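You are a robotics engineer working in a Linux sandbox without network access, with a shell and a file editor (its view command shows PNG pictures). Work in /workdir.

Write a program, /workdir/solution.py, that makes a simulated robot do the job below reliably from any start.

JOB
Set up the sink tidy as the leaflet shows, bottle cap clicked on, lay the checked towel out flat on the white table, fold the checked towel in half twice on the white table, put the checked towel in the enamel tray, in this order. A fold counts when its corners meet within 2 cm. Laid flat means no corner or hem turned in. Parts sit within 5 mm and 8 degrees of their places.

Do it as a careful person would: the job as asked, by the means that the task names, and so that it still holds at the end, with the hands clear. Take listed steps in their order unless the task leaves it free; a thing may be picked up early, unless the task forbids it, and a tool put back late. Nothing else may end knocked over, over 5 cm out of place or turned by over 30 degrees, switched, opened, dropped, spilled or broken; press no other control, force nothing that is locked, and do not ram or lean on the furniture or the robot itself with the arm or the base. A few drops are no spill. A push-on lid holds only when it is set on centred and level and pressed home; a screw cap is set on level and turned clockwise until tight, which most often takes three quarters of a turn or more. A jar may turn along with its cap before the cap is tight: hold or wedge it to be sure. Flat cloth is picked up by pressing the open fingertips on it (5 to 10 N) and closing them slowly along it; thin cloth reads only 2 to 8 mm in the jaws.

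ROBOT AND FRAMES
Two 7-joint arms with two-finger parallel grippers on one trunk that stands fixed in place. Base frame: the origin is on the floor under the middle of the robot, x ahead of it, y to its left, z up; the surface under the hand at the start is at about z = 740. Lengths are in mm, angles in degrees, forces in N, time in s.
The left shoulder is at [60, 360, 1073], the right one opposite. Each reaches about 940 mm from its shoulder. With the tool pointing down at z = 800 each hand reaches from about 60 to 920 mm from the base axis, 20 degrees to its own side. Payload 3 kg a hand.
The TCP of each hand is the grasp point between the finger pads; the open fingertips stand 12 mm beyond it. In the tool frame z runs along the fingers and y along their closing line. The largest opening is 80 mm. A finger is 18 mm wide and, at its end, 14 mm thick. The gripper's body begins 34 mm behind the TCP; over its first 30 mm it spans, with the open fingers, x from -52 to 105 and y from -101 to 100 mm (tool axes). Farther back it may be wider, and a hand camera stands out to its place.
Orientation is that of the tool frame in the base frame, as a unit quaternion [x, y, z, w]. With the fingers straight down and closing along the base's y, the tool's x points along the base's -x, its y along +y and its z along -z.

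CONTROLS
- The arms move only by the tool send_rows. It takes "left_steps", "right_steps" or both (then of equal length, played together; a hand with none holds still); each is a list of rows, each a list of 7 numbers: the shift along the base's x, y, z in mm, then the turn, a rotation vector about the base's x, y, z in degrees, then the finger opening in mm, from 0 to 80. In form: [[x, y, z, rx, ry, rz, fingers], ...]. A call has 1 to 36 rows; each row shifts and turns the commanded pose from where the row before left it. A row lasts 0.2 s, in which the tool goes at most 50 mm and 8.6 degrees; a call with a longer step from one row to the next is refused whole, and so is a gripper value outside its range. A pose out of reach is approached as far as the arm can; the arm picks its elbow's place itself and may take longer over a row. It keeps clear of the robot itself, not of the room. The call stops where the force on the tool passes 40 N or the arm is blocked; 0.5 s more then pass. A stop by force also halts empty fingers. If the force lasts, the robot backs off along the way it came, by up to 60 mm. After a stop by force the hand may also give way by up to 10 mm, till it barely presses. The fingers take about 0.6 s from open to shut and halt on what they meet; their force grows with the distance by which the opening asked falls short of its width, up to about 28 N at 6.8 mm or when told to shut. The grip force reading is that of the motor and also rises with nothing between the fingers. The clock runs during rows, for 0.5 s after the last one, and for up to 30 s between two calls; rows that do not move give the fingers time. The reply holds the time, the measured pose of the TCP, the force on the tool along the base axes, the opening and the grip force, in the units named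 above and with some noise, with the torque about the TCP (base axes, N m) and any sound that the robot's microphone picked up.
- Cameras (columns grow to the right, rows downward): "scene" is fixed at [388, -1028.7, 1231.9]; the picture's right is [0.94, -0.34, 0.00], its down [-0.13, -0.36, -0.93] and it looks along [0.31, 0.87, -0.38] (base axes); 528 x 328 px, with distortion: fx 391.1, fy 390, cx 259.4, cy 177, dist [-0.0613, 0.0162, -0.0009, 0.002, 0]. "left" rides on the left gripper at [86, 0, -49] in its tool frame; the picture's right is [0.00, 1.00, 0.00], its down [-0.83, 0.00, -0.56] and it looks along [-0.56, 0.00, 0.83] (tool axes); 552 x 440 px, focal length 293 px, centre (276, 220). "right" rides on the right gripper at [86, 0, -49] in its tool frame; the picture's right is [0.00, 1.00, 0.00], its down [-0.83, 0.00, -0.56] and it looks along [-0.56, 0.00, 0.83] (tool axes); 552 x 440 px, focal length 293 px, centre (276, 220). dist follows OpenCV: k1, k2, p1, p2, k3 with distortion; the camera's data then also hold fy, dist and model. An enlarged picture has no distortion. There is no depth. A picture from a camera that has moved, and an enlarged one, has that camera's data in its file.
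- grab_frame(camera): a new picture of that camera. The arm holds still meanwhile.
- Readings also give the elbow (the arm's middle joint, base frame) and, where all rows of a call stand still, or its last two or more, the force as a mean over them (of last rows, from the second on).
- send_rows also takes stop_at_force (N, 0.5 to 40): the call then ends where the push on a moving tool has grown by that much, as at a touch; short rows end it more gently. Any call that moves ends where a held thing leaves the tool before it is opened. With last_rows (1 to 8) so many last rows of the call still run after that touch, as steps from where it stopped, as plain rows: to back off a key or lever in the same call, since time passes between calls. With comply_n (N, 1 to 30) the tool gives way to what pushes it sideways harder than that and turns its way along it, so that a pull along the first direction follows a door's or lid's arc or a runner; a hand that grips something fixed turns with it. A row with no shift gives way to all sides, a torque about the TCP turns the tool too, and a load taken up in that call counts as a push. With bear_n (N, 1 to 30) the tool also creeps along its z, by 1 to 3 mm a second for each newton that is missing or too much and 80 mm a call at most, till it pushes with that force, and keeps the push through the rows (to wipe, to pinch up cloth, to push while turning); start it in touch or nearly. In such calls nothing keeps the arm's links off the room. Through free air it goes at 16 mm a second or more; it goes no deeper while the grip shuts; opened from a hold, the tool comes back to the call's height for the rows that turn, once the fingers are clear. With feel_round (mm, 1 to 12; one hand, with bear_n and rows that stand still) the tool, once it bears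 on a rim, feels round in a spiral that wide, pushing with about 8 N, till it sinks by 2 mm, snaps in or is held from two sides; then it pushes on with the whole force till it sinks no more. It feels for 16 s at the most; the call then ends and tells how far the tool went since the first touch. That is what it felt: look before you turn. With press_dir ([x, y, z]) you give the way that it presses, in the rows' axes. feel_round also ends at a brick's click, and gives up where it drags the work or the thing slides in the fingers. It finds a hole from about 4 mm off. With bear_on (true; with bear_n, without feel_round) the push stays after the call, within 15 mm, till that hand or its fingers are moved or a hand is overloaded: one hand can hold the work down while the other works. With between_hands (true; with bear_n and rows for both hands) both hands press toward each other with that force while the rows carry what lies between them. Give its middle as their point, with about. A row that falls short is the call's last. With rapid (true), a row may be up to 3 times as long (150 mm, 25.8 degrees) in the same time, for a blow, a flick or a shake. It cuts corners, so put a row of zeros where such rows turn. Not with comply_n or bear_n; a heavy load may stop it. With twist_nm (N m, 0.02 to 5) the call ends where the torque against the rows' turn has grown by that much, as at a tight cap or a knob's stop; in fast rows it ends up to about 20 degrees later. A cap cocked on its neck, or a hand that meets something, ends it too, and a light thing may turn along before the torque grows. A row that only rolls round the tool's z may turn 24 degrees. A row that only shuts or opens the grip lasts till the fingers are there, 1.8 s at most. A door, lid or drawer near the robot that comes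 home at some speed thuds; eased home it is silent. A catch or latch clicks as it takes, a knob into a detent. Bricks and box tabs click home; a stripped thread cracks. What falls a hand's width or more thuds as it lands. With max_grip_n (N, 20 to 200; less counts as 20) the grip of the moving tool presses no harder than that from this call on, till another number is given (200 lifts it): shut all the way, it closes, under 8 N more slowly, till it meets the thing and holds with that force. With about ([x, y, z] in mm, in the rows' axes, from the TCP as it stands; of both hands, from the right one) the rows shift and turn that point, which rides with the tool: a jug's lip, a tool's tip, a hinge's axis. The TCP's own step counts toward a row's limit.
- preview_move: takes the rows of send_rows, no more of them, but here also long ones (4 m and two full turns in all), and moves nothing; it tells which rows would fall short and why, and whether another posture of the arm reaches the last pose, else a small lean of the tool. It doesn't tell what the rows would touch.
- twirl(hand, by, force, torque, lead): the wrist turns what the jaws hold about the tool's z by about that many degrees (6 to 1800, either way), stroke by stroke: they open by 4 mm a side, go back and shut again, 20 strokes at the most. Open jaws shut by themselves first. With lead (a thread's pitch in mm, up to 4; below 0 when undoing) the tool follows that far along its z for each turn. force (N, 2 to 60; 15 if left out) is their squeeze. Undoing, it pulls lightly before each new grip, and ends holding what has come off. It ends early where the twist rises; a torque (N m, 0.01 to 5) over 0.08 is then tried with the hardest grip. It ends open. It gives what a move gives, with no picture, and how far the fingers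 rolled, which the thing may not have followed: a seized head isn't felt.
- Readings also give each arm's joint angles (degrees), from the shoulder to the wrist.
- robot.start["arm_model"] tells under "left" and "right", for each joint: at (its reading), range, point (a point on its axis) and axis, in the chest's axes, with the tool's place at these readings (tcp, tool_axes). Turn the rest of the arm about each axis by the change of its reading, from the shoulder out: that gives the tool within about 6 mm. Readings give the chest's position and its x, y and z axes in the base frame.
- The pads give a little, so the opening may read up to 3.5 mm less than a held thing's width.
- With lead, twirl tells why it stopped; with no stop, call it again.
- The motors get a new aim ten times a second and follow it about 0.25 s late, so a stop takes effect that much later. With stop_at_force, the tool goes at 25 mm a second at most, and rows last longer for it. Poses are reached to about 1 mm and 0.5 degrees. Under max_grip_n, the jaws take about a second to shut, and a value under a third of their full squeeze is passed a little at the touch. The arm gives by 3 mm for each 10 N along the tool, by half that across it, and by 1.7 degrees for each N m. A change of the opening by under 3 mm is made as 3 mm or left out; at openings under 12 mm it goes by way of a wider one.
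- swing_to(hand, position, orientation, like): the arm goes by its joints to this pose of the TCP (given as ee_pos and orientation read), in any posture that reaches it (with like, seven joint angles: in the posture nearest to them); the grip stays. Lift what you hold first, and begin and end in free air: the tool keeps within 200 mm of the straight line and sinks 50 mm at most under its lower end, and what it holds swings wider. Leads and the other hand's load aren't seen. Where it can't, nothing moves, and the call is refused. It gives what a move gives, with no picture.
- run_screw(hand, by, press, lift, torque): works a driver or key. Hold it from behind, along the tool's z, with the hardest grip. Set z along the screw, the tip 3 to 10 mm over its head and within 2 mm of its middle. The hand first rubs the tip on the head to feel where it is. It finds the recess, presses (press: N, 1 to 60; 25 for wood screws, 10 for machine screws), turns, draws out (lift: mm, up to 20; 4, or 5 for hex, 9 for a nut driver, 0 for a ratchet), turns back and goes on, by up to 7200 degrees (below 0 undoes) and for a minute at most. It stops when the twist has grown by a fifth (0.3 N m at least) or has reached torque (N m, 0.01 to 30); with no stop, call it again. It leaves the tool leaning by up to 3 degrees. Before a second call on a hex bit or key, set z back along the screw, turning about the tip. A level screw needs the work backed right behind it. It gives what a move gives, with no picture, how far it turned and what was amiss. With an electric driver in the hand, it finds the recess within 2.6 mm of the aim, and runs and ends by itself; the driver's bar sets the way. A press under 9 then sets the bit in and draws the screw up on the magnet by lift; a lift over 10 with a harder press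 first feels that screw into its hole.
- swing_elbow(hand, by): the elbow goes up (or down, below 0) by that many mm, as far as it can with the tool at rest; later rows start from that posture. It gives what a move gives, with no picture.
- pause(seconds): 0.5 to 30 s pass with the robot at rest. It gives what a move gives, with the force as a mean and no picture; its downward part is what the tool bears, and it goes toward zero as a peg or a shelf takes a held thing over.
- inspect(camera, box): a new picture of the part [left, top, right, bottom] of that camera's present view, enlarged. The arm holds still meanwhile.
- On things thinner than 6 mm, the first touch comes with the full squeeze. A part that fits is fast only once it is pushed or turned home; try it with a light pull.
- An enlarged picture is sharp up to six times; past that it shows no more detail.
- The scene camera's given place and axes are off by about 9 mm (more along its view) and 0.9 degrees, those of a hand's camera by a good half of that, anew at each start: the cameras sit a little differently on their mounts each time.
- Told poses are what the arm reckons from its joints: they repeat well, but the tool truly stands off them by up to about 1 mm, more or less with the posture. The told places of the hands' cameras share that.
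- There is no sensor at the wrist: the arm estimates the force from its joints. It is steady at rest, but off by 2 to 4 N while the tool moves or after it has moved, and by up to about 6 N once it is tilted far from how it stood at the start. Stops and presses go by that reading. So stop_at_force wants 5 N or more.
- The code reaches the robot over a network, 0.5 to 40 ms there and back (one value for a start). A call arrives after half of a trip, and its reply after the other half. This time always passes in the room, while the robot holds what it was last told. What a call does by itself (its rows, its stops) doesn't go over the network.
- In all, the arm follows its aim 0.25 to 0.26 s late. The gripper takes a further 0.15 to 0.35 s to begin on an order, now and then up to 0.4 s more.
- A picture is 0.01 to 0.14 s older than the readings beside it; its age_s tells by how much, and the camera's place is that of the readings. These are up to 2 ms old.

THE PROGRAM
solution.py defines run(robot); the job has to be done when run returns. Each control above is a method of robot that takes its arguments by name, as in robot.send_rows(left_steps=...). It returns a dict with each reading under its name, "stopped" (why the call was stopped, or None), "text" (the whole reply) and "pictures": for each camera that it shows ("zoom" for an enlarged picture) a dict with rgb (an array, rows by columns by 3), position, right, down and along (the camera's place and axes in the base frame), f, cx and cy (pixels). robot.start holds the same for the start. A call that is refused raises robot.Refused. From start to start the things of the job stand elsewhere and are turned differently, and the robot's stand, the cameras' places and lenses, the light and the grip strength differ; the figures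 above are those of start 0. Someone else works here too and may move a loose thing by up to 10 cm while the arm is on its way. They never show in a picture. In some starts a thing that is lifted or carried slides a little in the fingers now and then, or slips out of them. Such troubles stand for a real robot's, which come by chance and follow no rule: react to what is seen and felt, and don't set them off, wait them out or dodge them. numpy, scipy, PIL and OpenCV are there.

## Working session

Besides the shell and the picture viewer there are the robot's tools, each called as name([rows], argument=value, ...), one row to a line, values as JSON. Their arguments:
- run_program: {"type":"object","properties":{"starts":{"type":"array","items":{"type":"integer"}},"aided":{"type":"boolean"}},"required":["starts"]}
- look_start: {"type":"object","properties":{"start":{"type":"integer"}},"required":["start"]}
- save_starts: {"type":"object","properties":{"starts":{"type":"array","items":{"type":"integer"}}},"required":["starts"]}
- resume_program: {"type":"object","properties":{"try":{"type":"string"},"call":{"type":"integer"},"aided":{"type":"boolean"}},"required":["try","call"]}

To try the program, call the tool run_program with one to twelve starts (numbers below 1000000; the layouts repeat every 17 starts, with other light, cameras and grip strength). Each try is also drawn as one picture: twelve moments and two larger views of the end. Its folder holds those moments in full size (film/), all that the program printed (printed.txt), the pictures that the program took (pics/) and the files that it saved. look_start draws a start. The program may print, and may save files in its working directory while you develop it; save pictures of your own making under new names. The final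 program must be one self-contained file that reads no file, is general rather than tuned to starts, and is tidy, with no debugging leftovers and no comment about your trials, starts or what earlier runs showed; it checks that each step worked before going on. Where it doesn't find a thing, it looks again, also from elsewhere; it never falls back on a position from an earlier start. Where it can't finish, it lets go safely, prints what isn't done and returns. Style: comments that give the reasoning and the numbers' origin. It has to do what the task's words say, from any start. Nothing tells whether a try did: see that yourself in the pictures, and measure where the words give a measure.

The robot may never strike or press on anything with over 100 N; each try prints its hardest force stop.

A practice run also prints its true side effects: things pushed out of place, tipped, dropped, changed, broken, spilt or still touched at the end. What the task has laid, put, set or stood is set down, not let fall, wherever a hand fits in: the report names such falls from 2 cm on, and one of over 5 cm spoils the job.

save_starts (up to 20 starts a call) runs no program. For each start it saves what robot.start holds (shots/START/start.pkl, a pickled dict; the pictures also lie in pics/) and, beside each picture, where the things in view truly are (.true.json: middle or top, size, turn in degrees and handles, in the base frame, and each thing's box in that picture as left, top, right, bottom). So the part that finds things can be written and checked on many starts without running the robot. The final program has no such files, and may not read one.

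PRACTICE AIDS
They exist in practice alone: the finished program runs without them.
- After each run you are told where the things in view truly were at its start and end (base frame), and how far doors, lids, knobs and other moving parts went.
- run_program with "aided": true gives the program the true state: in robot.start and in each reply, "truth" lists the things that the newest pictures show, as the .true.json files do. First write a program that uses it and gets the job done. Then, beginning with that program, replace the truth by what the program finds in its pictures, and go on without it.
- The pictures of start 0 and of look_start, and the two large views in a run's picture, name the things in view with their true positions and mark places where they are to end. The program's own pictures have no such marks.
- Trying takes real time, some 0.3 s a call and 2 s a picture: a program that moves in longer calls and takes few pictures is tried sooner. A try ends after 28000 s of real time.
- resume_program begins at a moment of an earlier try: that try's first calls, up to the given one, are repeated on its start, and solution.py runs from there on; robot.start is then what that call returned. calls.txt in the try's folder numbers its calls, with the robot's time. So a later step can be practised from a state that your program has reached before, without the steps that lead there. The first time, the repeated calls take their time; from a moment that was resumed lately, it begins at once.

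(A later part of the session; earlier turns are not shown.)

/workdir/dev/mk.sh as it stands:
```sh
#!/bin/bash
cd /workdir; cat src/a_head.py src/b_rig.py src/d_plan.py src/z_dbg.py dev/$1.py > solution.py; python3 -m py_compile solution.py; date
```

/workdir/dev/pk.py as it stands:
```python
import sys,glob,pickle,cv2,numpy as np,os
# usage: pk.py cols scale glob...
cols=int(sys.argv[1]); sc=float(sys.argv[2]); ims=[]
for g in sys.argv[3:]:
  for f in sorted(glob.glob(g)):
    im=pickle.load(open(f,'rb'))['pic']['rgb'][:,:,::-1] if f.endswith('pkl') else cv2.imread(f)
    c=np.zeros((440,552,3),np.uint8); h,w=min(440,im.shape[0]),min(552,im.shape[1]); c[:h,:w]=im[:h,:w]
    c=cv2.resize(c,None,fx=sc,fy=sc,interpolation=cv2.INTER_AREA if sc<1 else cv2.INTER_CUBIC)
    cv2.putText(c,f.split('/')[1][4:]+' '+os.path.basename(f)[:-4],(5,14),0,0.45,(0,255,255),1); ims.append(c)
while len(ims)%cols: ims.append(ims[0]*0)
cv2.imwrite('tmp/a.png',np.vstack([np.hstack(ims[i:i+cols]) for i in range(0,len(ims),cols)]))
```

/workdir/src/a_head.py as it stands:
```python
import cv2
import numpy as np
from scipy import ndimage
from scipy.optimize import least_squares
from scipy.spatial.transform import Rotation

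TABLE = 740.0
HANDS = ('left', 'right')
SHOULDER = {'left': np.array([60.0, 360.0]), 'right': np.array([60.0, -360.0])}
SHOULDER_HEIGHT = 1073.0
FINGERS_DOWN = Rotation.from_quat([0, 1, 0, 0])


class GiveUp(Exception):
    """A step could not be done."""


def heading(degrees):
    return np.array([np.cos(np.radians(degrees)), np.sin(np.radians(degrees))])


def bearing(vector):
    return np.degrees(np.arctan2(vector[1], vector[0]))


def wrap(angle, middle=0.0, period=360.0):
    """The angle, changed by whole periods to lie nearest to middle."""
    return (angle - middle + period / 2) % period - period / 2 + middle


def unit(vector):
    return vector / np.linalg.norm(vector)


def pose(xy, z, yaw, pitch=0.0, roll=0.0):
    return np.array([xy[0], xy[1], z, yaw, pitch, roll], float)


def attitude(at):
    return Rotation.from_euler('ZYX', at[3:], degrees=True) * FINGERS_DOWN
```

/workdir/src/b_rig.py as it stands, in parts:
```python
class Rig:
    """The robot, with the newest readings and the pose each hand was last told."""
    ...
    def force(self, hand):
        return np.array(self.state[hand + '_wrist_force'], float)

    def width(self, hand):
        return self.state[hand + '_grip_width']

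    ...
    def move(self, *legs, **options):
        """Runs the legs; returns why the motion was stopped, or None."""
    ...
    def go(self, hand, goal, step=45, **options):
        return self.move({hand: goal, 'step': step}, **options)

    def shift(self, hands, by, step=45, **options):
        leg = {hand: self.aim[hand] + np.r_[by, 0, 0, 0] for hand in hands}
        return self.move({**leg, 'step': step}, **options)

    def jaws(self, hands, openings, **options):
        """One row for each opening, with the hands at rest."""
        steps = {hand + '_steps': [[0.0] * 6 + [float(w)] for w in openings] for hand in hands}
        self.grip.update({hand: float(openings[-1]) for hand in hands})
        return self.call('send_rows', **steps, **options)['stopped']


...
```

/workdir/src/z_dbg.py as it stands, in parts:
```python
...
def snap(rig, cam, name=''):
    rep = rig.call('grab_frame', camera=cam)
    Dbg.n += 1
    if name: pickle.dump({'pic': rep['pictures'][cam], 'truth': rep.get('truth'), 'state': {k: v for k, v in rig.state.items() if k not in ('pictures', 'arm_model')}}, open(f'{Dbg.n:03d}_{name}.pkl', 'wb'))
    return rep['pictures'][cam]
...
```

```bash
cd /workdir; grep -n -A12 'plan cap' runs/017_start5/log.txt | cut -c1-260;  grep -A14 'plan cap' runs/017_start0/log.txt | cut -c1-330; echo; sed -n '/slid/,$p' runs/017_start0/log.txt | cut -c1-220; python3 dev/pk.py 6 0.55 'runs/017_start0/*_pleated.pkl' 'runs/017_start0/*_pass.pkl' 'runs/017_start0/*_fold?.pkl' 'runs/017_start0/*_hang?.pkl' 'runs/017_start5/*_pleated.pkl' 'runs/017_start5/*_pass.pkl' 'runs/017_start5/*_fold?.pkl' 'runs/017_start5/*_hang[12].pkl' 'runs/017_start2/*_pleated.pkl' 'runs/017_start2/*_pass.pkl' 'runs/017_start13/*_pleated.pkl' 'runs/017_start14/*_pleated.pkl' 'runs/017_start14/*_pass.pkl'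 'runs/017_start10/*_pleated.pkl'
```

```text
27:  plan cap [ 346. -396.  756.    3.    0.    0.] [ 543. -431.  862.    5.    0.    0.] [16.   8.5  0. ]
28-   SHORT ["right hand out of reach, approached as far as the arm can: row 1 (row 1: the arm would meet the robot's body; short by 3.0 mm and 0.0 degrees)"]
29-[165] cap gripped: r p=[344.3, -396.7, 811.8] F=[-0.7, -0.6, 0.7] w=0.0
30-[167] over: r p=[543.0, -430.8, 885.4] F=[-1.1, -0.5, 1.2] w=0.0
31-   error [196.5 -34.8] 142 z -129.0
32-[173] touch: r p=[739.6, -465.7, 851.4] F=[-1.2, 0.0, 0.5] w=0.0
33-{'name': 'bottle cap', 'centre': [346.0, -396.0, 753.0], 'size': [30.0, 30.0, 27.0], 'yaw': 93.0, 'tilt': 0, 'foot_top_z': [740.0, 767.0]}
34-[176] pressed: r p=[739.7, -465.4, 837.3] F=[-0.2, -0.9, 1.1] w=0.0
35-time_s: 175.7
36-left_ee_pos: [479.0, 421.6, 1080.5]
37-left_orientation: [0.002, 1.0, -0.001, -0.002]
38-left_wrist_force: [-0.7, 0.0, 1.6]
39-left_torque: [0.02, -0.16, -0.04]
  plan cap [ 484. -151.  756.  -78.    0.    0.] [ 473. -252.  862.   34.    0.    0.] [16.   8.4  0. ]
[163] cap gripped: r p=[484.6, -150.4, 755.4] F=[1.2, -0.1, -1.5] w=28.9
[168] over: r p=[473.1, -251.0, 883.7] F=[1.6, -0.4, -0.1] w=28.9
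   error [-0.  -0.5] 20 z -1.0
   STOP stopped in row 14 (right hand): the force on the tool changed by as much as was asked; the
[171] touch: r p=[473.3, -251.6, 862.5] F=[-0.1, -0.3, -3.5] w=28.5
{'name': 'bottle cap', 'centre': [474.0, -251.0, 861.0], 'size': [30.0, 30.0, 27.0], 'yaw': 135.0, 'tilt': 0, 'foot_top_z': [847.0, 874.0]}
   STOP stopped in row 9 (right hand): the force on the tool changed by as much as was asked; the 
[174] pressed: r p=[474.3, -250.8, 859.2] F=[0.6, -0.5, -2.7] w=28.5
time_s: 173.5
left_ee_pos: [481.1, 419.4, 1080.1]
left_orientation: [0.0, 1.0, 0.0, 0.0]
left_wrist_force: [-2.6, 0.8, 0.0]
left_torque: [-0.31, -0.18, 0.01]
left_grip_width: 80.2

[203] slid: l p=[614.3, 494.0, 766.0] F=[-0.2, -1.1, 0.5] w=3.0
   tray [578. 604. 740. -73.] [580.         604.77190358] -73.0
  [209] towel pleated [[408, -19, 741], [729, 38, 741], [683, 244, 741], [356, 197, 741]] 781.0 0.39
   pinch [[-0.3, -0.9], [0.2, -0.7], [0.3, -0.2], [1.9, 0.0], [5.2, 2.4], [6.3, 5.2], [7.7, 6.6]] [749.  747.7] [1.5, 2.7]
[234] stretched: l p=[295.3, 399.3, 1121.8] F=[-0.5, -3.5, -0.7] w=1.5; r p=[293.4, -87.6, 1122.3] F=[0.8, 1.6, -1.2] w=2.7
[241] down: l p=[643.4, 396.4, 754.5] F=[-1.6, -1.6, 6.2] w=1.5; r p=[641.1, -85.6, 754.2] F=[1.6, 1.3, 6.2] w=2.7
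  [253] towel pass [[326, -116, 741], [676, -94, 741], [678, 394, 742], [331, 398, 741]] 758.0 0.97
   pinch [[-0.4, 1.1], [0.2, 1.1], [-0.1, 1.0], [1.4, 2.6], [3.5, 5.7], [6.3, 8.1], [7.1, 8.1]] [748.3 750.4] [2.3, 2.7]
  [276] towel  [[313, 10, 779], [662, 8, 797], [675, 10, 785], [326, 11, 779]] 1032.0 0.09
   hang [349, 349, 13, 18, 362, 336]
[284] down: l p=[655.5, 271.1, 755.5] F=[-3.2, -0.6, 11.9] w=2.3; r p=[332.6, 270.1, 754.3] F=[0.7, 1.1, 4.1] w=2.7
  [294] towel fold1 [[322, 22, 743], [671, 50, 743], [684, 50, 741], [333, 33, 741]] 765.0 0.51
   pinch [[1.5, -0.3], [0.3, 0.0], [0.2, 0.0], [0.6, 0.9], [4.4, 5.1], [7.6, 6.9]] [752.3 752.4] [0.0, 2.3]
   STOP stopped in row 2 (left hand): the held thing left the tool; the commanded pose is now the 
   pinch [[-0.2, -0.3], [-0.3, -0.5], [-0.9, -0.3], [-1.5, 2.1], [0.6, 4.4], [5.5, 6.6], [6.7, 6.7]] [750.2 752.5] [0.0, 2.7]
   pinch [[-1.5, 0.0], [-1.5, -0.8], [-0.8, -0.2], [-1.0, 0.3], [-0.3, 4.4], [12.8, 5.5], [2.9, 8.2]] [751.  751.4] [1.9, 2.3]
   SHORT ['right hand out of reach, approached as far as the arm can: row 19 (row 19: joint 1 at its end (1 is at the shoulder); short by 11.0 mm and 6.0 degrees)']
  [355] towel  [[398, -36, 793], [404, -70, 799], [620, 175, 741], [407, 174, 741]] 964.0 0.19
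   hang [35, 213, 217, 332, 311, 251]
[365] down: l p=[579.6, 15.6, 761.7] F=[-13.7, 3.1, 23.0] w=1.9; r p=[369.8, 20.5, 755.4] F=[9.7, -0.8, 4.4] w=2.3
  [376] towel fold2 [[357, -121, 741], [348, -132, 742], [659, 52, 741], [471, 61, 771]] 781.0 0.3
[388] slid: l p=[529.4, 137.2, 767.4] F=[-1.0, 2.6, 0.5] w=3.0
   tray [496. 248. 740. -73.] [495.         249.40609475] -73.0
   pinch [[1.6, 25.2], [2.0, 25.1], [1.9, 24.9], [2.5, 25.0], [1.7, 25.0], [2.5, 25.0], [1.8, 24.9], [3.8, 24.9], [3.7, 24.8], [3.3, 24.7], [2.3, 24.8], [3.0, 24.7]] [748.  779.7] [0.0, 0.0]
   pinch [[0.1, 27.7], [-0.7, 27.8], [0.0, 27.6], [-0.4, 27.7], [0.9, 27.8], [-0.3, 27.6], [0.0, 27.5], [-1.2, 27.5], [0.2, 27.2], [1.8, 27.2], [4.4, 27.1], [6.8, 27.0]] [751.1 779.8] [0.0, 0.0]
   pinch [[1.5, 27.8], [1.3, 27.8], [1.3, 27.8], [0.6, 27.6], [0.0, 27.5], [2.4, 27.5], [1.2, 27.6], [1.6, 27.6], [1.6, 27.5], [3.5, 27.2], [5.3, 27.2], [8.0, 27.1]] [747.8 779.9] [0.0, 0.0]
```

View /workdir/tmp/a.png

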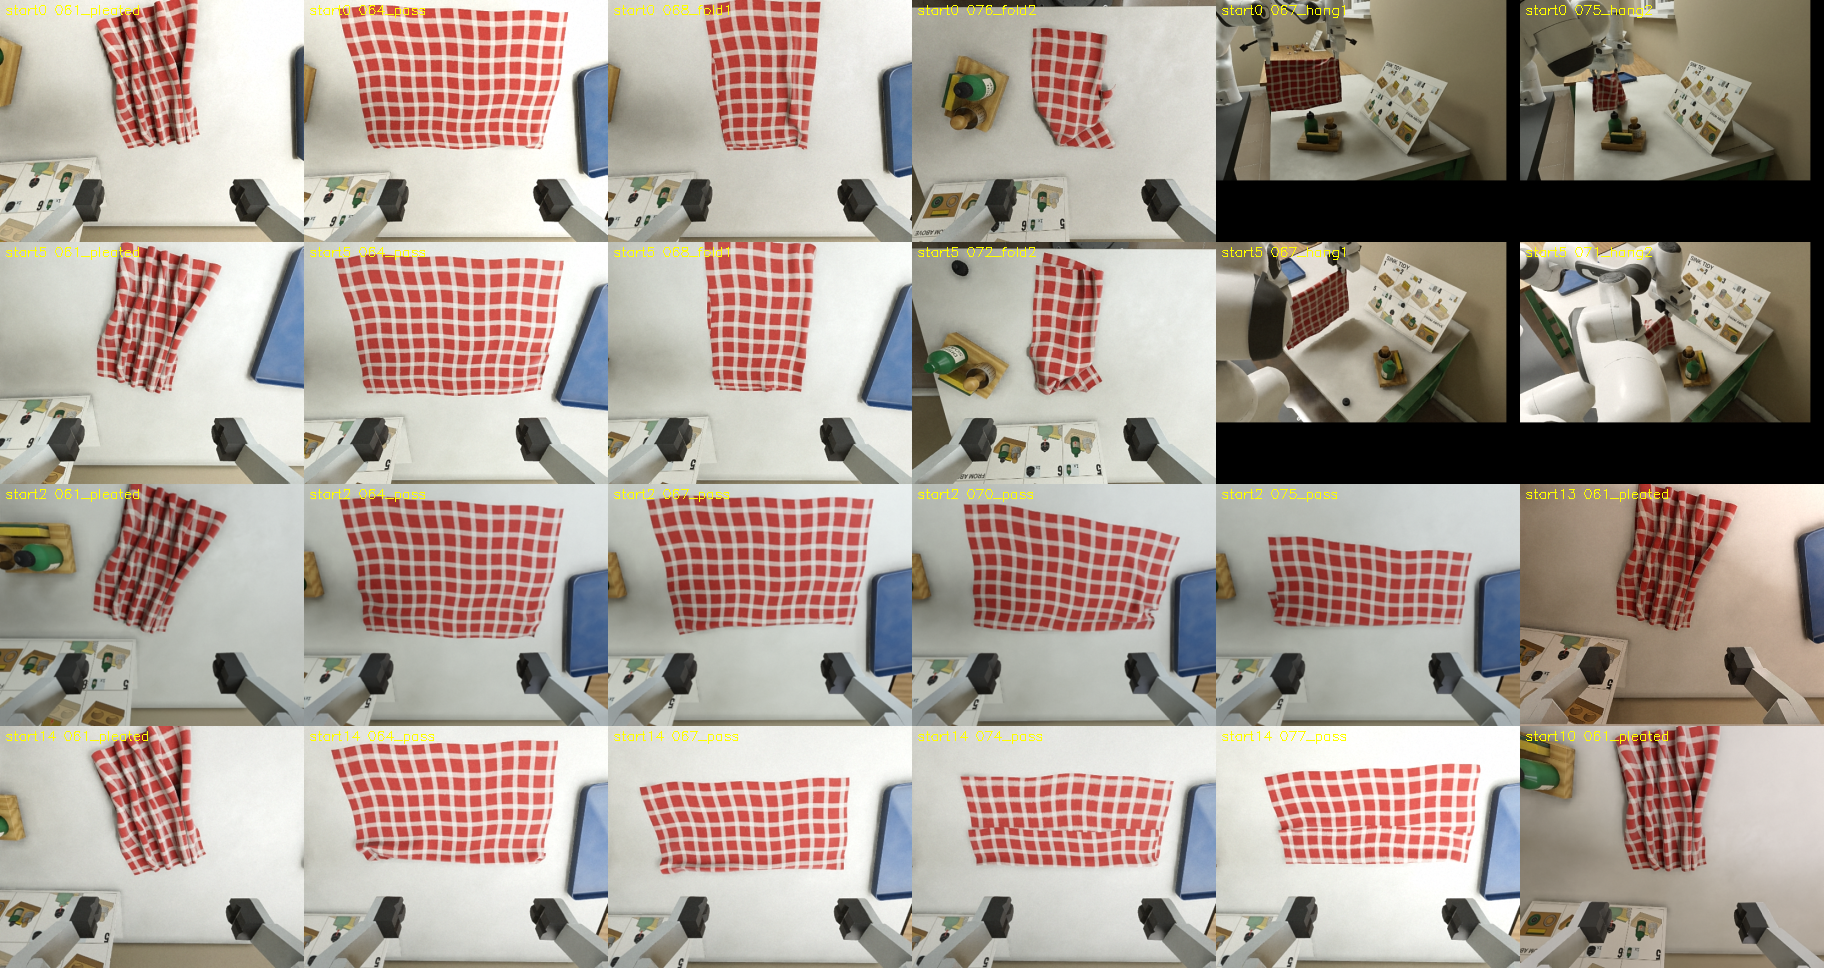

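```bash
cd /workdir; grep -n -B1 -A1 -E ' 29[2-5]\.' runs/017_start0/calls.txt | cut -c1-150 | head; grep -h 'towel pass' runs/017_*/log.txt | cut -c1-150; grep -h -E 'pinch|STOP|SHORT|down|stretched' runs/017_start13/log.txt runs/017_start10/log.txt | grep -v 'as much as' | cut -c1-250
cat > dev/p1.py <<'E'
def trial(rig, h, xy, yaw, opening, press, tag, grip=20, after=None):
    rig.grip[h] = opening
    rig.move({h: pose(xy, 830, yaw)}, {h: pose(xy, 790, yaw), 'step': 13})
    zero = rig.force(h)[2]
    rig.go(h, pose(xy, 757, yaw), 11)
    for k in range(12):
        lack = press - (rig.force(h)[2] - zero)
        if lack < 0.5: break
        rig.shift([h], (0, 0, -np.clip((lack + 1) / 3.3, 0.7, 3)))
    z = rig.aim[h][2]; f = rig.force(h)[2] - zero
    rig.jaws([h], [0], max_grip_n=grip); w0 = rig.width(h)
    rig.shift([h], (0, 0, 45), 12, max_grip_n=200); w = rig.width(h)
    snap(rig, h, tag)
    print(tag, 'z', round(z, 1), 'f', round(f, 1), 'w', w0, w)
    rig.go(h, pose(xy, z + 1, yaw), 10); rig.jaws([h], [opening]); rig.shift([h], (0, 0, 70))
def run(robot):
    rig = Rig(robot); h = 'right'
    rig.go('left', pose((480, 450), 1080, 0))
    rig.move({h: pose((450, -50), 1000, 90)})
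    trial(rig, h, (380, 55), 90, 40, 14, 'along40_14')
    trial(rig, h, (600, 65), 90, 70, 7, 'along70_7')
    trial(rig, h, (490, 60), 90, 70, 20, 'along70_20')
    rig.go(h, pose((450, 50), 880, 0))
    trial(rig, h, (430, 35), 0, 40, 8, 'across40_8')
    trial(rig, h, (550, 48), 0, 60, 14, 'across60_14')
    rig.go(h, pose((400, 150), 880, 90))
    trial(rig, h, (335, 150), 90, 40, 14, 'nearacross40_14')
    rig.go(h, pose((500, 150), 1080, 45)); snap(rig, h, 'end')
E
dev/mk.sh p1
```

```text
176-176 288.9 s send_rows
177:177 294.2 s send_rows
178:178 294.2 s grab_frame
179-179 298.6 s send_rows
  [253] towel pass [[326, -116, 741], [676, -94, 741], [678, 394, 742], [331, 398, 741]] 758.0 0.97
  [239] towel pass [[273, -73, 1], [294, 48, 32], [249, 442, 19], [338, 313, 6]] 58.0 0.29
  [246] towel pass [[412, -196, 741], [651, -128, 741], [662, 343, 741], [391, 318, 741]] 765.0 0.82
  [284] towel pass [[490, -203, 741], [633, -186, 741], [609, 326, 741], [466, 306, 741]] 769.0 0.68
  [347] towel pass [[596, -164, 745], [466, -155, 749], [474, 356, 741], [594, 342, 743]] 758.0 0.67
  [384] towel pass [[467, -160, 742], [593, -139, 762], [602, 365, 743], [439, 351, 741]] 762.0 0.7
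  [244] towel pass [[443, -34, 741], [776, -32, 741], [786, 454, 762], [458, 480, 741]] 762.0 0.97
  [288] towel pass [[443, -23, 741], [789, -5, 741], [723, 492, 741], [442, 491, 741]] 759.0 0.91
  [330] towel pass [[448, 6, 741], [722, -20, 741], [718, 481, 741], [520, 518, 741]] 766.0 0.83
  [388] towel pass [[517, -10, 741], [654, -37, 743], [602, 466, 741], [555, 494, 741]] 766.0 0.62
  [256] towel pass [[342, -169, 741], [684, -159, 741], [675, 349, 741], [349, 347, 741]] 757.0 0.98
   SHORT ['right hand out of reach, approached as far as the arm can: row 6 (row 6: joint 2, 4 at its end (1 is at the shoulder); short by 15.0 mm and 0.0 degrees)']
   SHORT ['right hand out of reach, approached as far as the arm can: row 17 (row 17: joint 2, 4 at its end (1 is at the shoulder); short by 3.0 mm and 4.0 degrees)']
   SHORT ['right hand out of reach, approached as far as the arm can: row 17 (row 17: joint 2, 4, 7 at its end (1 is at the shoulder); short by 1.0 mm and 6.0 degrees)']
   SHORT ['right hand out of reach, approached as far as the arm can: row 20 (row 20: joint 2, 4 at its end (1 is at the shoulder); short by 41.0 mm and 0.0 degrees)']
   SHORT ['right hand out of reach, approached as far as the arm can: row 1 (row 1: joint 2, 4 at its end (1 is at the shoulder); short by 20.0 mm and 0.0 degrees)']
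   pinch [[-0.5, -0.9], [-0.4, 0.1], [-0.4, -0.4], [2.2, 1.1], [5.3, 5.5], [6.8, 7.9]] [749.8 749.6] [1.8, 2.3]
[229] stretched: l p=[243.6, 344.3, 1119.9] F=[-0.2, -1.8, -0.2] w=1.8; r p=[245.2, -142.8, 1120.3] F=[1.6, 0.7, -0.1] w=2.3
   SHORT ["left hand out of reach, approached as far as the arm can: row 5 (row 5: the arm would meet the robot's body; short by 19.0 mm and 0.0 degrees)"]
   SHORT ["left hand out of reach, approached as far as the arm can: row 1 (row 1: the arm would meet the robot's body; short by 4.0 mm and 0.0 degrees)"]
   SHORT ["left hand out of reach, approached as far as the arm can: row 1 (row 1: the arm would meet the robot's body; short by 4.0 mm and 0.0 degrees)"]
[232] down: l p=[243.7, 342.4, 1038.8] F=[0.6, 0.0, -0.2] w=1.8; r p=[244.4, -140.2, 1013.2] F=[0.4, 0.9, 0.7] w=2.3
   SHORT ["left hand out of reach, approached as far as the arm can: row 16 (row 16: the arm would meet the robot's body; short by 17.0 mm and 0.0 degrees)"]
   SHORT ["left hand out of reach, approached as far as the arm can: row 1 (row 1: the arm would meet the robot's body; short by 44.0 mm and 0.0 degrees)"]
   SHORT ["left hand out of reach, approached as far as the arm can: row 1 (row 1: the arm would meet the robot's body; short by 10.0 mm and 0.0 degrees)"]
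   pinch [[-0.1, 1.7], [-0.5, 0.5], [-0.3, -0.4], [-0.6, 0.1], [-0.3, -0.9], [-0.4, -0.3], [-0.4, -1.5], [-0.2, -1.0], [-0.4, -1.2], [-0.3, -0.6], [-0.3, -0.5], [-0.4, 0.7]] [942.3 859.3] [0.0, 0.0]
   SHORT ["left hand out of reach, approached as far as the arm can: row 1 (row 1: the arm would meet the robot's body; short by 36.0 mm and 0.0 degrees)"]
   SHORT ["left hand out of reach, approached as far as the arm can: row 1 (row 1: the arm would meet the robot's body; short by 44.0 mm and 0.0 degrees)"]
   SHORT ["left hand out of reach, approached as far as the arm can: row 1 (row 1: the arm would meet the robot's body; short by 11.0 mm and 0.0 degrees)"]
   pinch [[0.0, 0.5], [0.2, 0.8], [0.2, 1.0], [0.0, 0.8], [0.1, 1.2], [0.1, 1.6], [0.0, 1.9], [0.2, 1.8], [0.0, 1.7], [-0.1, 1.3], [0.1, 0.7], [-0.1, 0.8]] [947.1 818.5] [0.0, 0.0]
   SHORT ["left hand out of reach, approached as far as the arm can: row 1 (row 1: the arm would meet the robot's body; short by 39.0 mm and 0.0 degrees)"]
   SHORT ["left hand out of reach, approached as far as the arm can: row 1 (row 1: the arm would meet the robot's body; short by 44.0 mm and 0.0 degrees)"]
   SHORT ["left hand out of reach, approached as far as the arm can: row 1 (row 1: the arm would meet the robot's body; short by 11.0 mm and 0.0 degrees)"]
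   pinch [[0.0, 1.4], [0.8, 1.9], [0.5, 2.9], [0.7, 1.3], [0.6, 1.8], [0.5, 1.0], [0.4, 0.9], [0.4, -0.1], [0.6, -0.1], [0.6, 0.3], [0.5, 0.8], [0.4, 0.8]] [941.9 806.4] [0.0, 0.0]
   SHORT ["left hand out of reach, approached as far as the arm can: row 1 (row 1: the arm would meet the robot's body; short by 37.0 mm and 0.0 degrees)"]
   SHORT ['right hand out of reach, approached as far as the arm can: row 8 (row 8: the arm is stretched; short by 2.0 mm and 3.0 degrees)']
   SHORT ['right hand out of reach, approached as far as the arm can: row 2 (row 2: the arm is stretched; short by 1.0 mm and 4.0 degrees)']
   SHORT ['right hand out of reach, approached as far as the arm can: row 3 (row 3: the arm is stretched; short by 2.0 mm and 4.0 degrees)']
   SHORT ['left hand out of reach, approached as far as the arm can: row 11 (row 11: the arm is stretched; short by 11.0 mm and 0.0 degrees)']
   SHORT ['right hand out of reach, approached as far as the arm can: row 14 (row 14: joint 1 at its end (1 is at the shoulder); short by 30.0 mm and 3.0 degrees)']
   SHORT ['right hand out of reach, approached as far as the arm can: row 1 (row 1: joint 1 at its end (1 is at the shoulder); short by 17.0 mm and 1.0 degrees)']
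   SHORT ['right hand out of reach, approached as far as the arm can: row 2 (row 2: joint 1 at its end (1 is at the shoulder); short by 5.0 mm and 0.0 degrees)']
   pinch [[0.5, 1.7], [0.2, 1.8], [0.6, 1.7], [0.7, 2.0], [0.5, 1.9], [0.2, 1.6], [0.1, 2.1], [-0.2, 2.2], [0.4, 1.9], [0.8, 2.7], [1.1, 2.4], [1.5, 1.9]] [879.4 908. ] [0.0, 0.0]
   SHORT ['right hand out of reach, approached as far as the arm can: row 1 (row 1: joint 1 at its end (1 is at the shoulder); short by 19.0 mm and 1.0 degrees)']
   SHORT ['right hand out of reach, approached as far as the arm can: row 1 (row 1: joint 1 at its end (1 is at the shoulder); short by 28.0 mm and 1.0 degrees)']
   SHORT ['right hand out of reach, approached as far as the arm can: row 2 (row 2: joint 1 at its end (1 is at the shoulder); short by 3.0 mm and 0.0 degrees)']
   pinch [[-0.2, -0.7], [0.1, -1.2], [-0.2, -0.9], [0.0, -0.4], [0.5, -0.4], [0.3, -0.5], [1.2, -0.8], [1.5, -0.5], [0.7, -1.0], [0.5, -0.8], [1.1, 0.0], [1.3, -0.4]] [816.2 860.8] [0.0, 0.0]
   SHORT ['right hand out of reach, approached as far as the arm can: row 1 (row 1: joint 1 at its end (1 is at the shoulder); short by 13.0 mm and 1.0 degrees)']
   SHORT ['right hand out of reach, approached as far as the arm can: row 1 (row 1: joint 1 at its end (1 is at the shoulder); short by 25.0 mm and 1.0 degrees)']
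   SHORT ['right hand out of reach, approached as far as the arm can: row 1 (row 1: joint 1 at its end (1 is at the shoulder); short by 7.0 mm and 0.0 degrees)']
   pinch [[1.0, -0.1], [1.3, 1.2], [1.0, 1.2], [1.2, 0.7], [1.1, 1.7], [1.7, 1.5], [1.4, 1.7], [1.5, 1.7], [1.9, 1.2], [1.8, 1.6], [2.2, 1.7], [2.2, 1.0]] [798.6 833.2] [0.0, 0.0]
   SHORT ['right hand out of reach, approached as far as the arm can: row 1 (row 1: joint 1 at its end (1 is at the shoulder); short by 23.0 mm and 1.0 degrees)']
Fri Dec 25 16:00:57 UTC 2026
```

resume_program(try="runs/017_start0", call=178, aided=true)

```text
start 0: the program ran to its end; ended at 404 s after 95 calls; force stops 0; side effects: none; picture: runs/018_start0/film.png
truly, at the start (base frame, mm): sink tidy middle [501.0, -283.0, 756.0], turned 154.0 degrees; dish sponge middle [700.0, -323.0, 769.0], turned -46.0 degrees; brush cup middle [405.0, -141.0, 773.0], turned -103.0 degrees; pot brush middle [437.0, -440.0, 790.0], turned 97.0 degrees; soap bottle middle [525.0, -425.0, 797.0], turned -146.0 degrees; bottle cap middle [484.0, -151.0, 753.0], turned 22.0 degrees; checked towel middle [543.0, 118.0, 753.0], its own corners [[408.0, -19.0, 741.0], [729.0, 38.0, 741.0], [683.0, 244.0, 741.0], [356.0, 197.0, 741.0]], 39% lying open; white table top [675.0, 70.0, 740.0], turned 90.0 degrees; towel tray top [580.0, 492.0, 744.0], turned -73.0 degrees; sink tidy leaflet middle [865.0, -258.0, 873.0], turned -86.0 degrees; enamel tray middle [580.0, 492.0, 754.0], turned -73.0 degrees
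truly, at the end (base frame, mm): sink tidy middle [501.0, -283.0, 756.0], turned 154.0 degrees; dish sponge middle [486.0, -315.0, 775.0], turned 154.0 degrees; brush cup middle [543.0, -286.0, 779.0], turned -126.0 degrees; pot brush middle [543.0, -286.0, 800.0], turned 114.0 degrees; soap bottle middle [472.0, -252.0, 803.0], turned 156.0 degrees; bottle cap middle [472.0, -252.0, 860.0], turned 139.0 degrees; checked towel middle [501.0, 125.0, 745.0], its own corners [[357.0, -25.0, 742.0], [636.0, 4.0, 741.0], [663.0, 21.0, 745.0], [359.0, -4.0, 741.0]], 46% lying open; white table top [675.0, 70.0, 740.0], turned 90.0 degrees; towel tray top [578.0, 604.0, 744.0], turned -73.0 degrees; enamel tray middle [578.0, 604.0, 754.0], turned -73.0 degrees
along40_14 z 754.9 f 16.1 w 2.3 2.3
along70_7 z 780.2 f -1.3 w 0.0 0.0
along70_20 z 752.7 f 20.5 w 14.4 12.5
across40_8 z 750.8 f 8.1 w 3.0 2.7
across60_14 z 753.1 f 14.8 w 3.8 3.4
nearacross40_14 z 813.6 f -1.5 w 0.0 0.0
```

```bash
cd /workdir; python3 dev/pk.py 4 0.8 'runs/018*/*.pkl'; python3 - <<'E'
import pickle,glob,numpy as np
s=pickle.load(open('shots/0/start.pkl','rb')); m=s['arm_model']; print(m['right']); print([j['range'] for j in m['left']['joints']] if 'joints' in m['left'] else m['left'].keys())
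for st in (10,13):
  for f in sorted(glob.glob(f'runs/017_start{st}/*.pkl'))[::4]:
    d=pickle.load(open(f,'rb'))['state']; print(f[14:-4], np.round(d['right_joint angles']).astype(int).tolist(), np.round(d['left_joint angles']).astype(int).tolist())
E
```

```text
{'at': [8.37, 10.39, 4.68, 115.86, -1.03, 53.82, 13.53], 'range': [[-164.0, 164.0], [-99.0, 99.0], [-164.0, 164.0], [6.0, 174.0], [-164.0, 164.0], [-33.0, 179.0], [-209.0, 119.0]], 'point': [[60.0, -360.0, 0.0], [60.0, -360.0, 0.0], [116.4, -351.7, 310.8], [195.4, -333.3, 296.0], [544.3, -250.5, 135.7], [544.3, -250.5, 135.7], [629.8, -229.8, 28.7]], 'axis': [[0.0, 0.0, 1.0], [-0.1455, 0.9894, 0.0], [0.1784, 0.0262, 0.9836], [-0.2245, 0.9744, 0.0147], [0.7843, 0.1896, -0.5907], [-0.2349, 0.972, 0.0002], [-0.0005, 0.0001, -1.0]], 'slides': [False, False, False, False, False, False, False], 'tcp': [629.7, -229.8, -71.3], 'tool_axes': [[-1.0, -0.001, 0.0005], [-0.001, 1.0, 0.0001], [-0.0005, 0.0001, -1.0]]}
dict_keys(['at', 'range', 'point', 'axis', 'slides', 'tcp', 'tool_axes'])
10/001_survey [2, -4, 0, 114, 1, 91, 2] [0, -1, -2, 110, -1, 91, -2]
10/005_tidy_orbit [8, 7, 1, 130, 0, 42, 90] [-3, -22, -5, 140, -2, 62, -6]
10/009_sponge_orbit [-8, 32, 15, 96, -10, 54, -174] [-3, -22, -5, 140, -2, 62, -6]
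10/013_sponge_open [-7, 45, 14, 96, -15, 41, -179] [-3, -22, -5, 140, -2, 62, -6]
10/017_sponge_done [16, 2, -5, 137, 0, 41, -64] [-3, -22, -5, 140, -2, 62, -6]
10/021_cup_hover [14, 70, -2, 28, -2, 79, -124] [-3, -22, -5, 140, -2, 62, -6]
10/025_cup_in [41, 28, -31, 136, 22, 12, 28] [-3, -22, -5, 140, -2, 62, -6]
10/029_brush_orbit [-8, 23, -7, 110, 4, 48, -182] [-3, -22, -5, 140, -2, 62, -6]
10/033_brush_over [35, 12, -30, 131, 9, 39, -17] [-3, -22, -5, 140, -2, 62, -6]
10/037_bottle_orbit [24, 1, -38, 141, 1, 38, -50] [-3, -22, -5, 140, -2, 62, -6]
10/041_bottle_shut [40, 24, -47, 134, 32, 34, 31] [-3, -22, -5, 140, -2, 62, -6]
10/045_cap_orbit [23, 17, -41, 124, 16, 44, -191] [-3, -22, -5, 140, -2, 62, -6]
10/049_cap_open [31, 50, -45, 118, 59, 39, -52] [-3, -22, -5, 140, -2, 62, -6]
10/053_cap_in [65, 34, -53, 123, 42, 43, -41] [-3, -22, -5, 140, -2, 62, -6]
10/057_tray_orbit [130, 37, -137, 146, 27, 65, -70] [-20, 19, 20, 104, -7, 59, -85]
10/061_pleated [130, 37, -137, 146, 27, 65, -70] [20, 57, 17, 26, -7, 110, 30]
10/065_corner [164, -85, -91, 63, -85, 91, -43] [4, 60, 24, 57, -23, 67, -61]
13/001_survey [5, -4, -3, 114, 1, 90, 2] [1, -1, -3, 110, -1, 91, -2]
13/005_tidy_orbit [-6, -19, 2, 161, 1, 38, 89] [-2, -22, -6, 140, -2, 62, -6]
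13/009_sponge_orbit [63, 2, -53, 140, 3, 39, -182] [-2, -22, -6, 140, -2, 62, -6]
13/013_sponge_open [54, 28, -38, 137, 42, 26, -7] [-2, -22, -6, 140, -2, 62, -6]
13/017_sponge_done [114, 29, -114, 153, 37, 47, 54] [-2, -22, -6, 140, -2, 62, -6]
13/021_cup_hover [45, 20, -49, 135, 26, 35, -29] [-2, -22, -6, 140, -2, 62, -6]
13/025_cup_in [57, 9, -47, 163, 32, 12, -25] [-2, -22, -6, 140, -2, 62, -6]
13/029_brush_orbit [78, -61, -67, 168, -61, 67, -137] [-2, -22, -6, 140, -2, 62, -6]
13/033_brush_over [49, -28, -56, 164, -38, 39, 14] [-2, -22, -6, 140, -2, 62, -6]
13/037_bottle_orbit [72, -17, -47, 156, -20, 38, -36] [-2, -22, -6, 140, -2, 62, -6]
13/041_bottle_shut [93, 10, -56, 151, 21, 25, -100] [-2, -22, -6, 140, -2, 62, -6]
13/045_cap_orbit [-69, -99, 70, 174, 71, 101, 39] [-2, -22, -6, 140, -2, 62, -6]
13/049_cap_open [-69, -98, 70, 174, 71, 101, -70] [-2, -22, -6, 140, -2, 62, -6]
13/053_cap_in [-106, -79, 97, 136, 87, 78, -65] [-2, -22, -6, 140, -2, 62, -6]
13/057_tray_orbit [-84, -74, 61, 142, 58, 94, -96] [-5, -3, 0, 132, 0, 51, -90]
13/061_pleated [-83, -74, 61, 142, 58, 93, -96] [8, 12, 21, 99, 2, 83, 29]
13/065_corner [-28, -60, 87, 137, 66, 70, -67] [-123, 68, 122, 174, -56, 72, -42]
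13/069_corner [-36, -58, 102, 135, 74, 59, -69] [-122, 69, 122, 174, -56, 72, -42]
```

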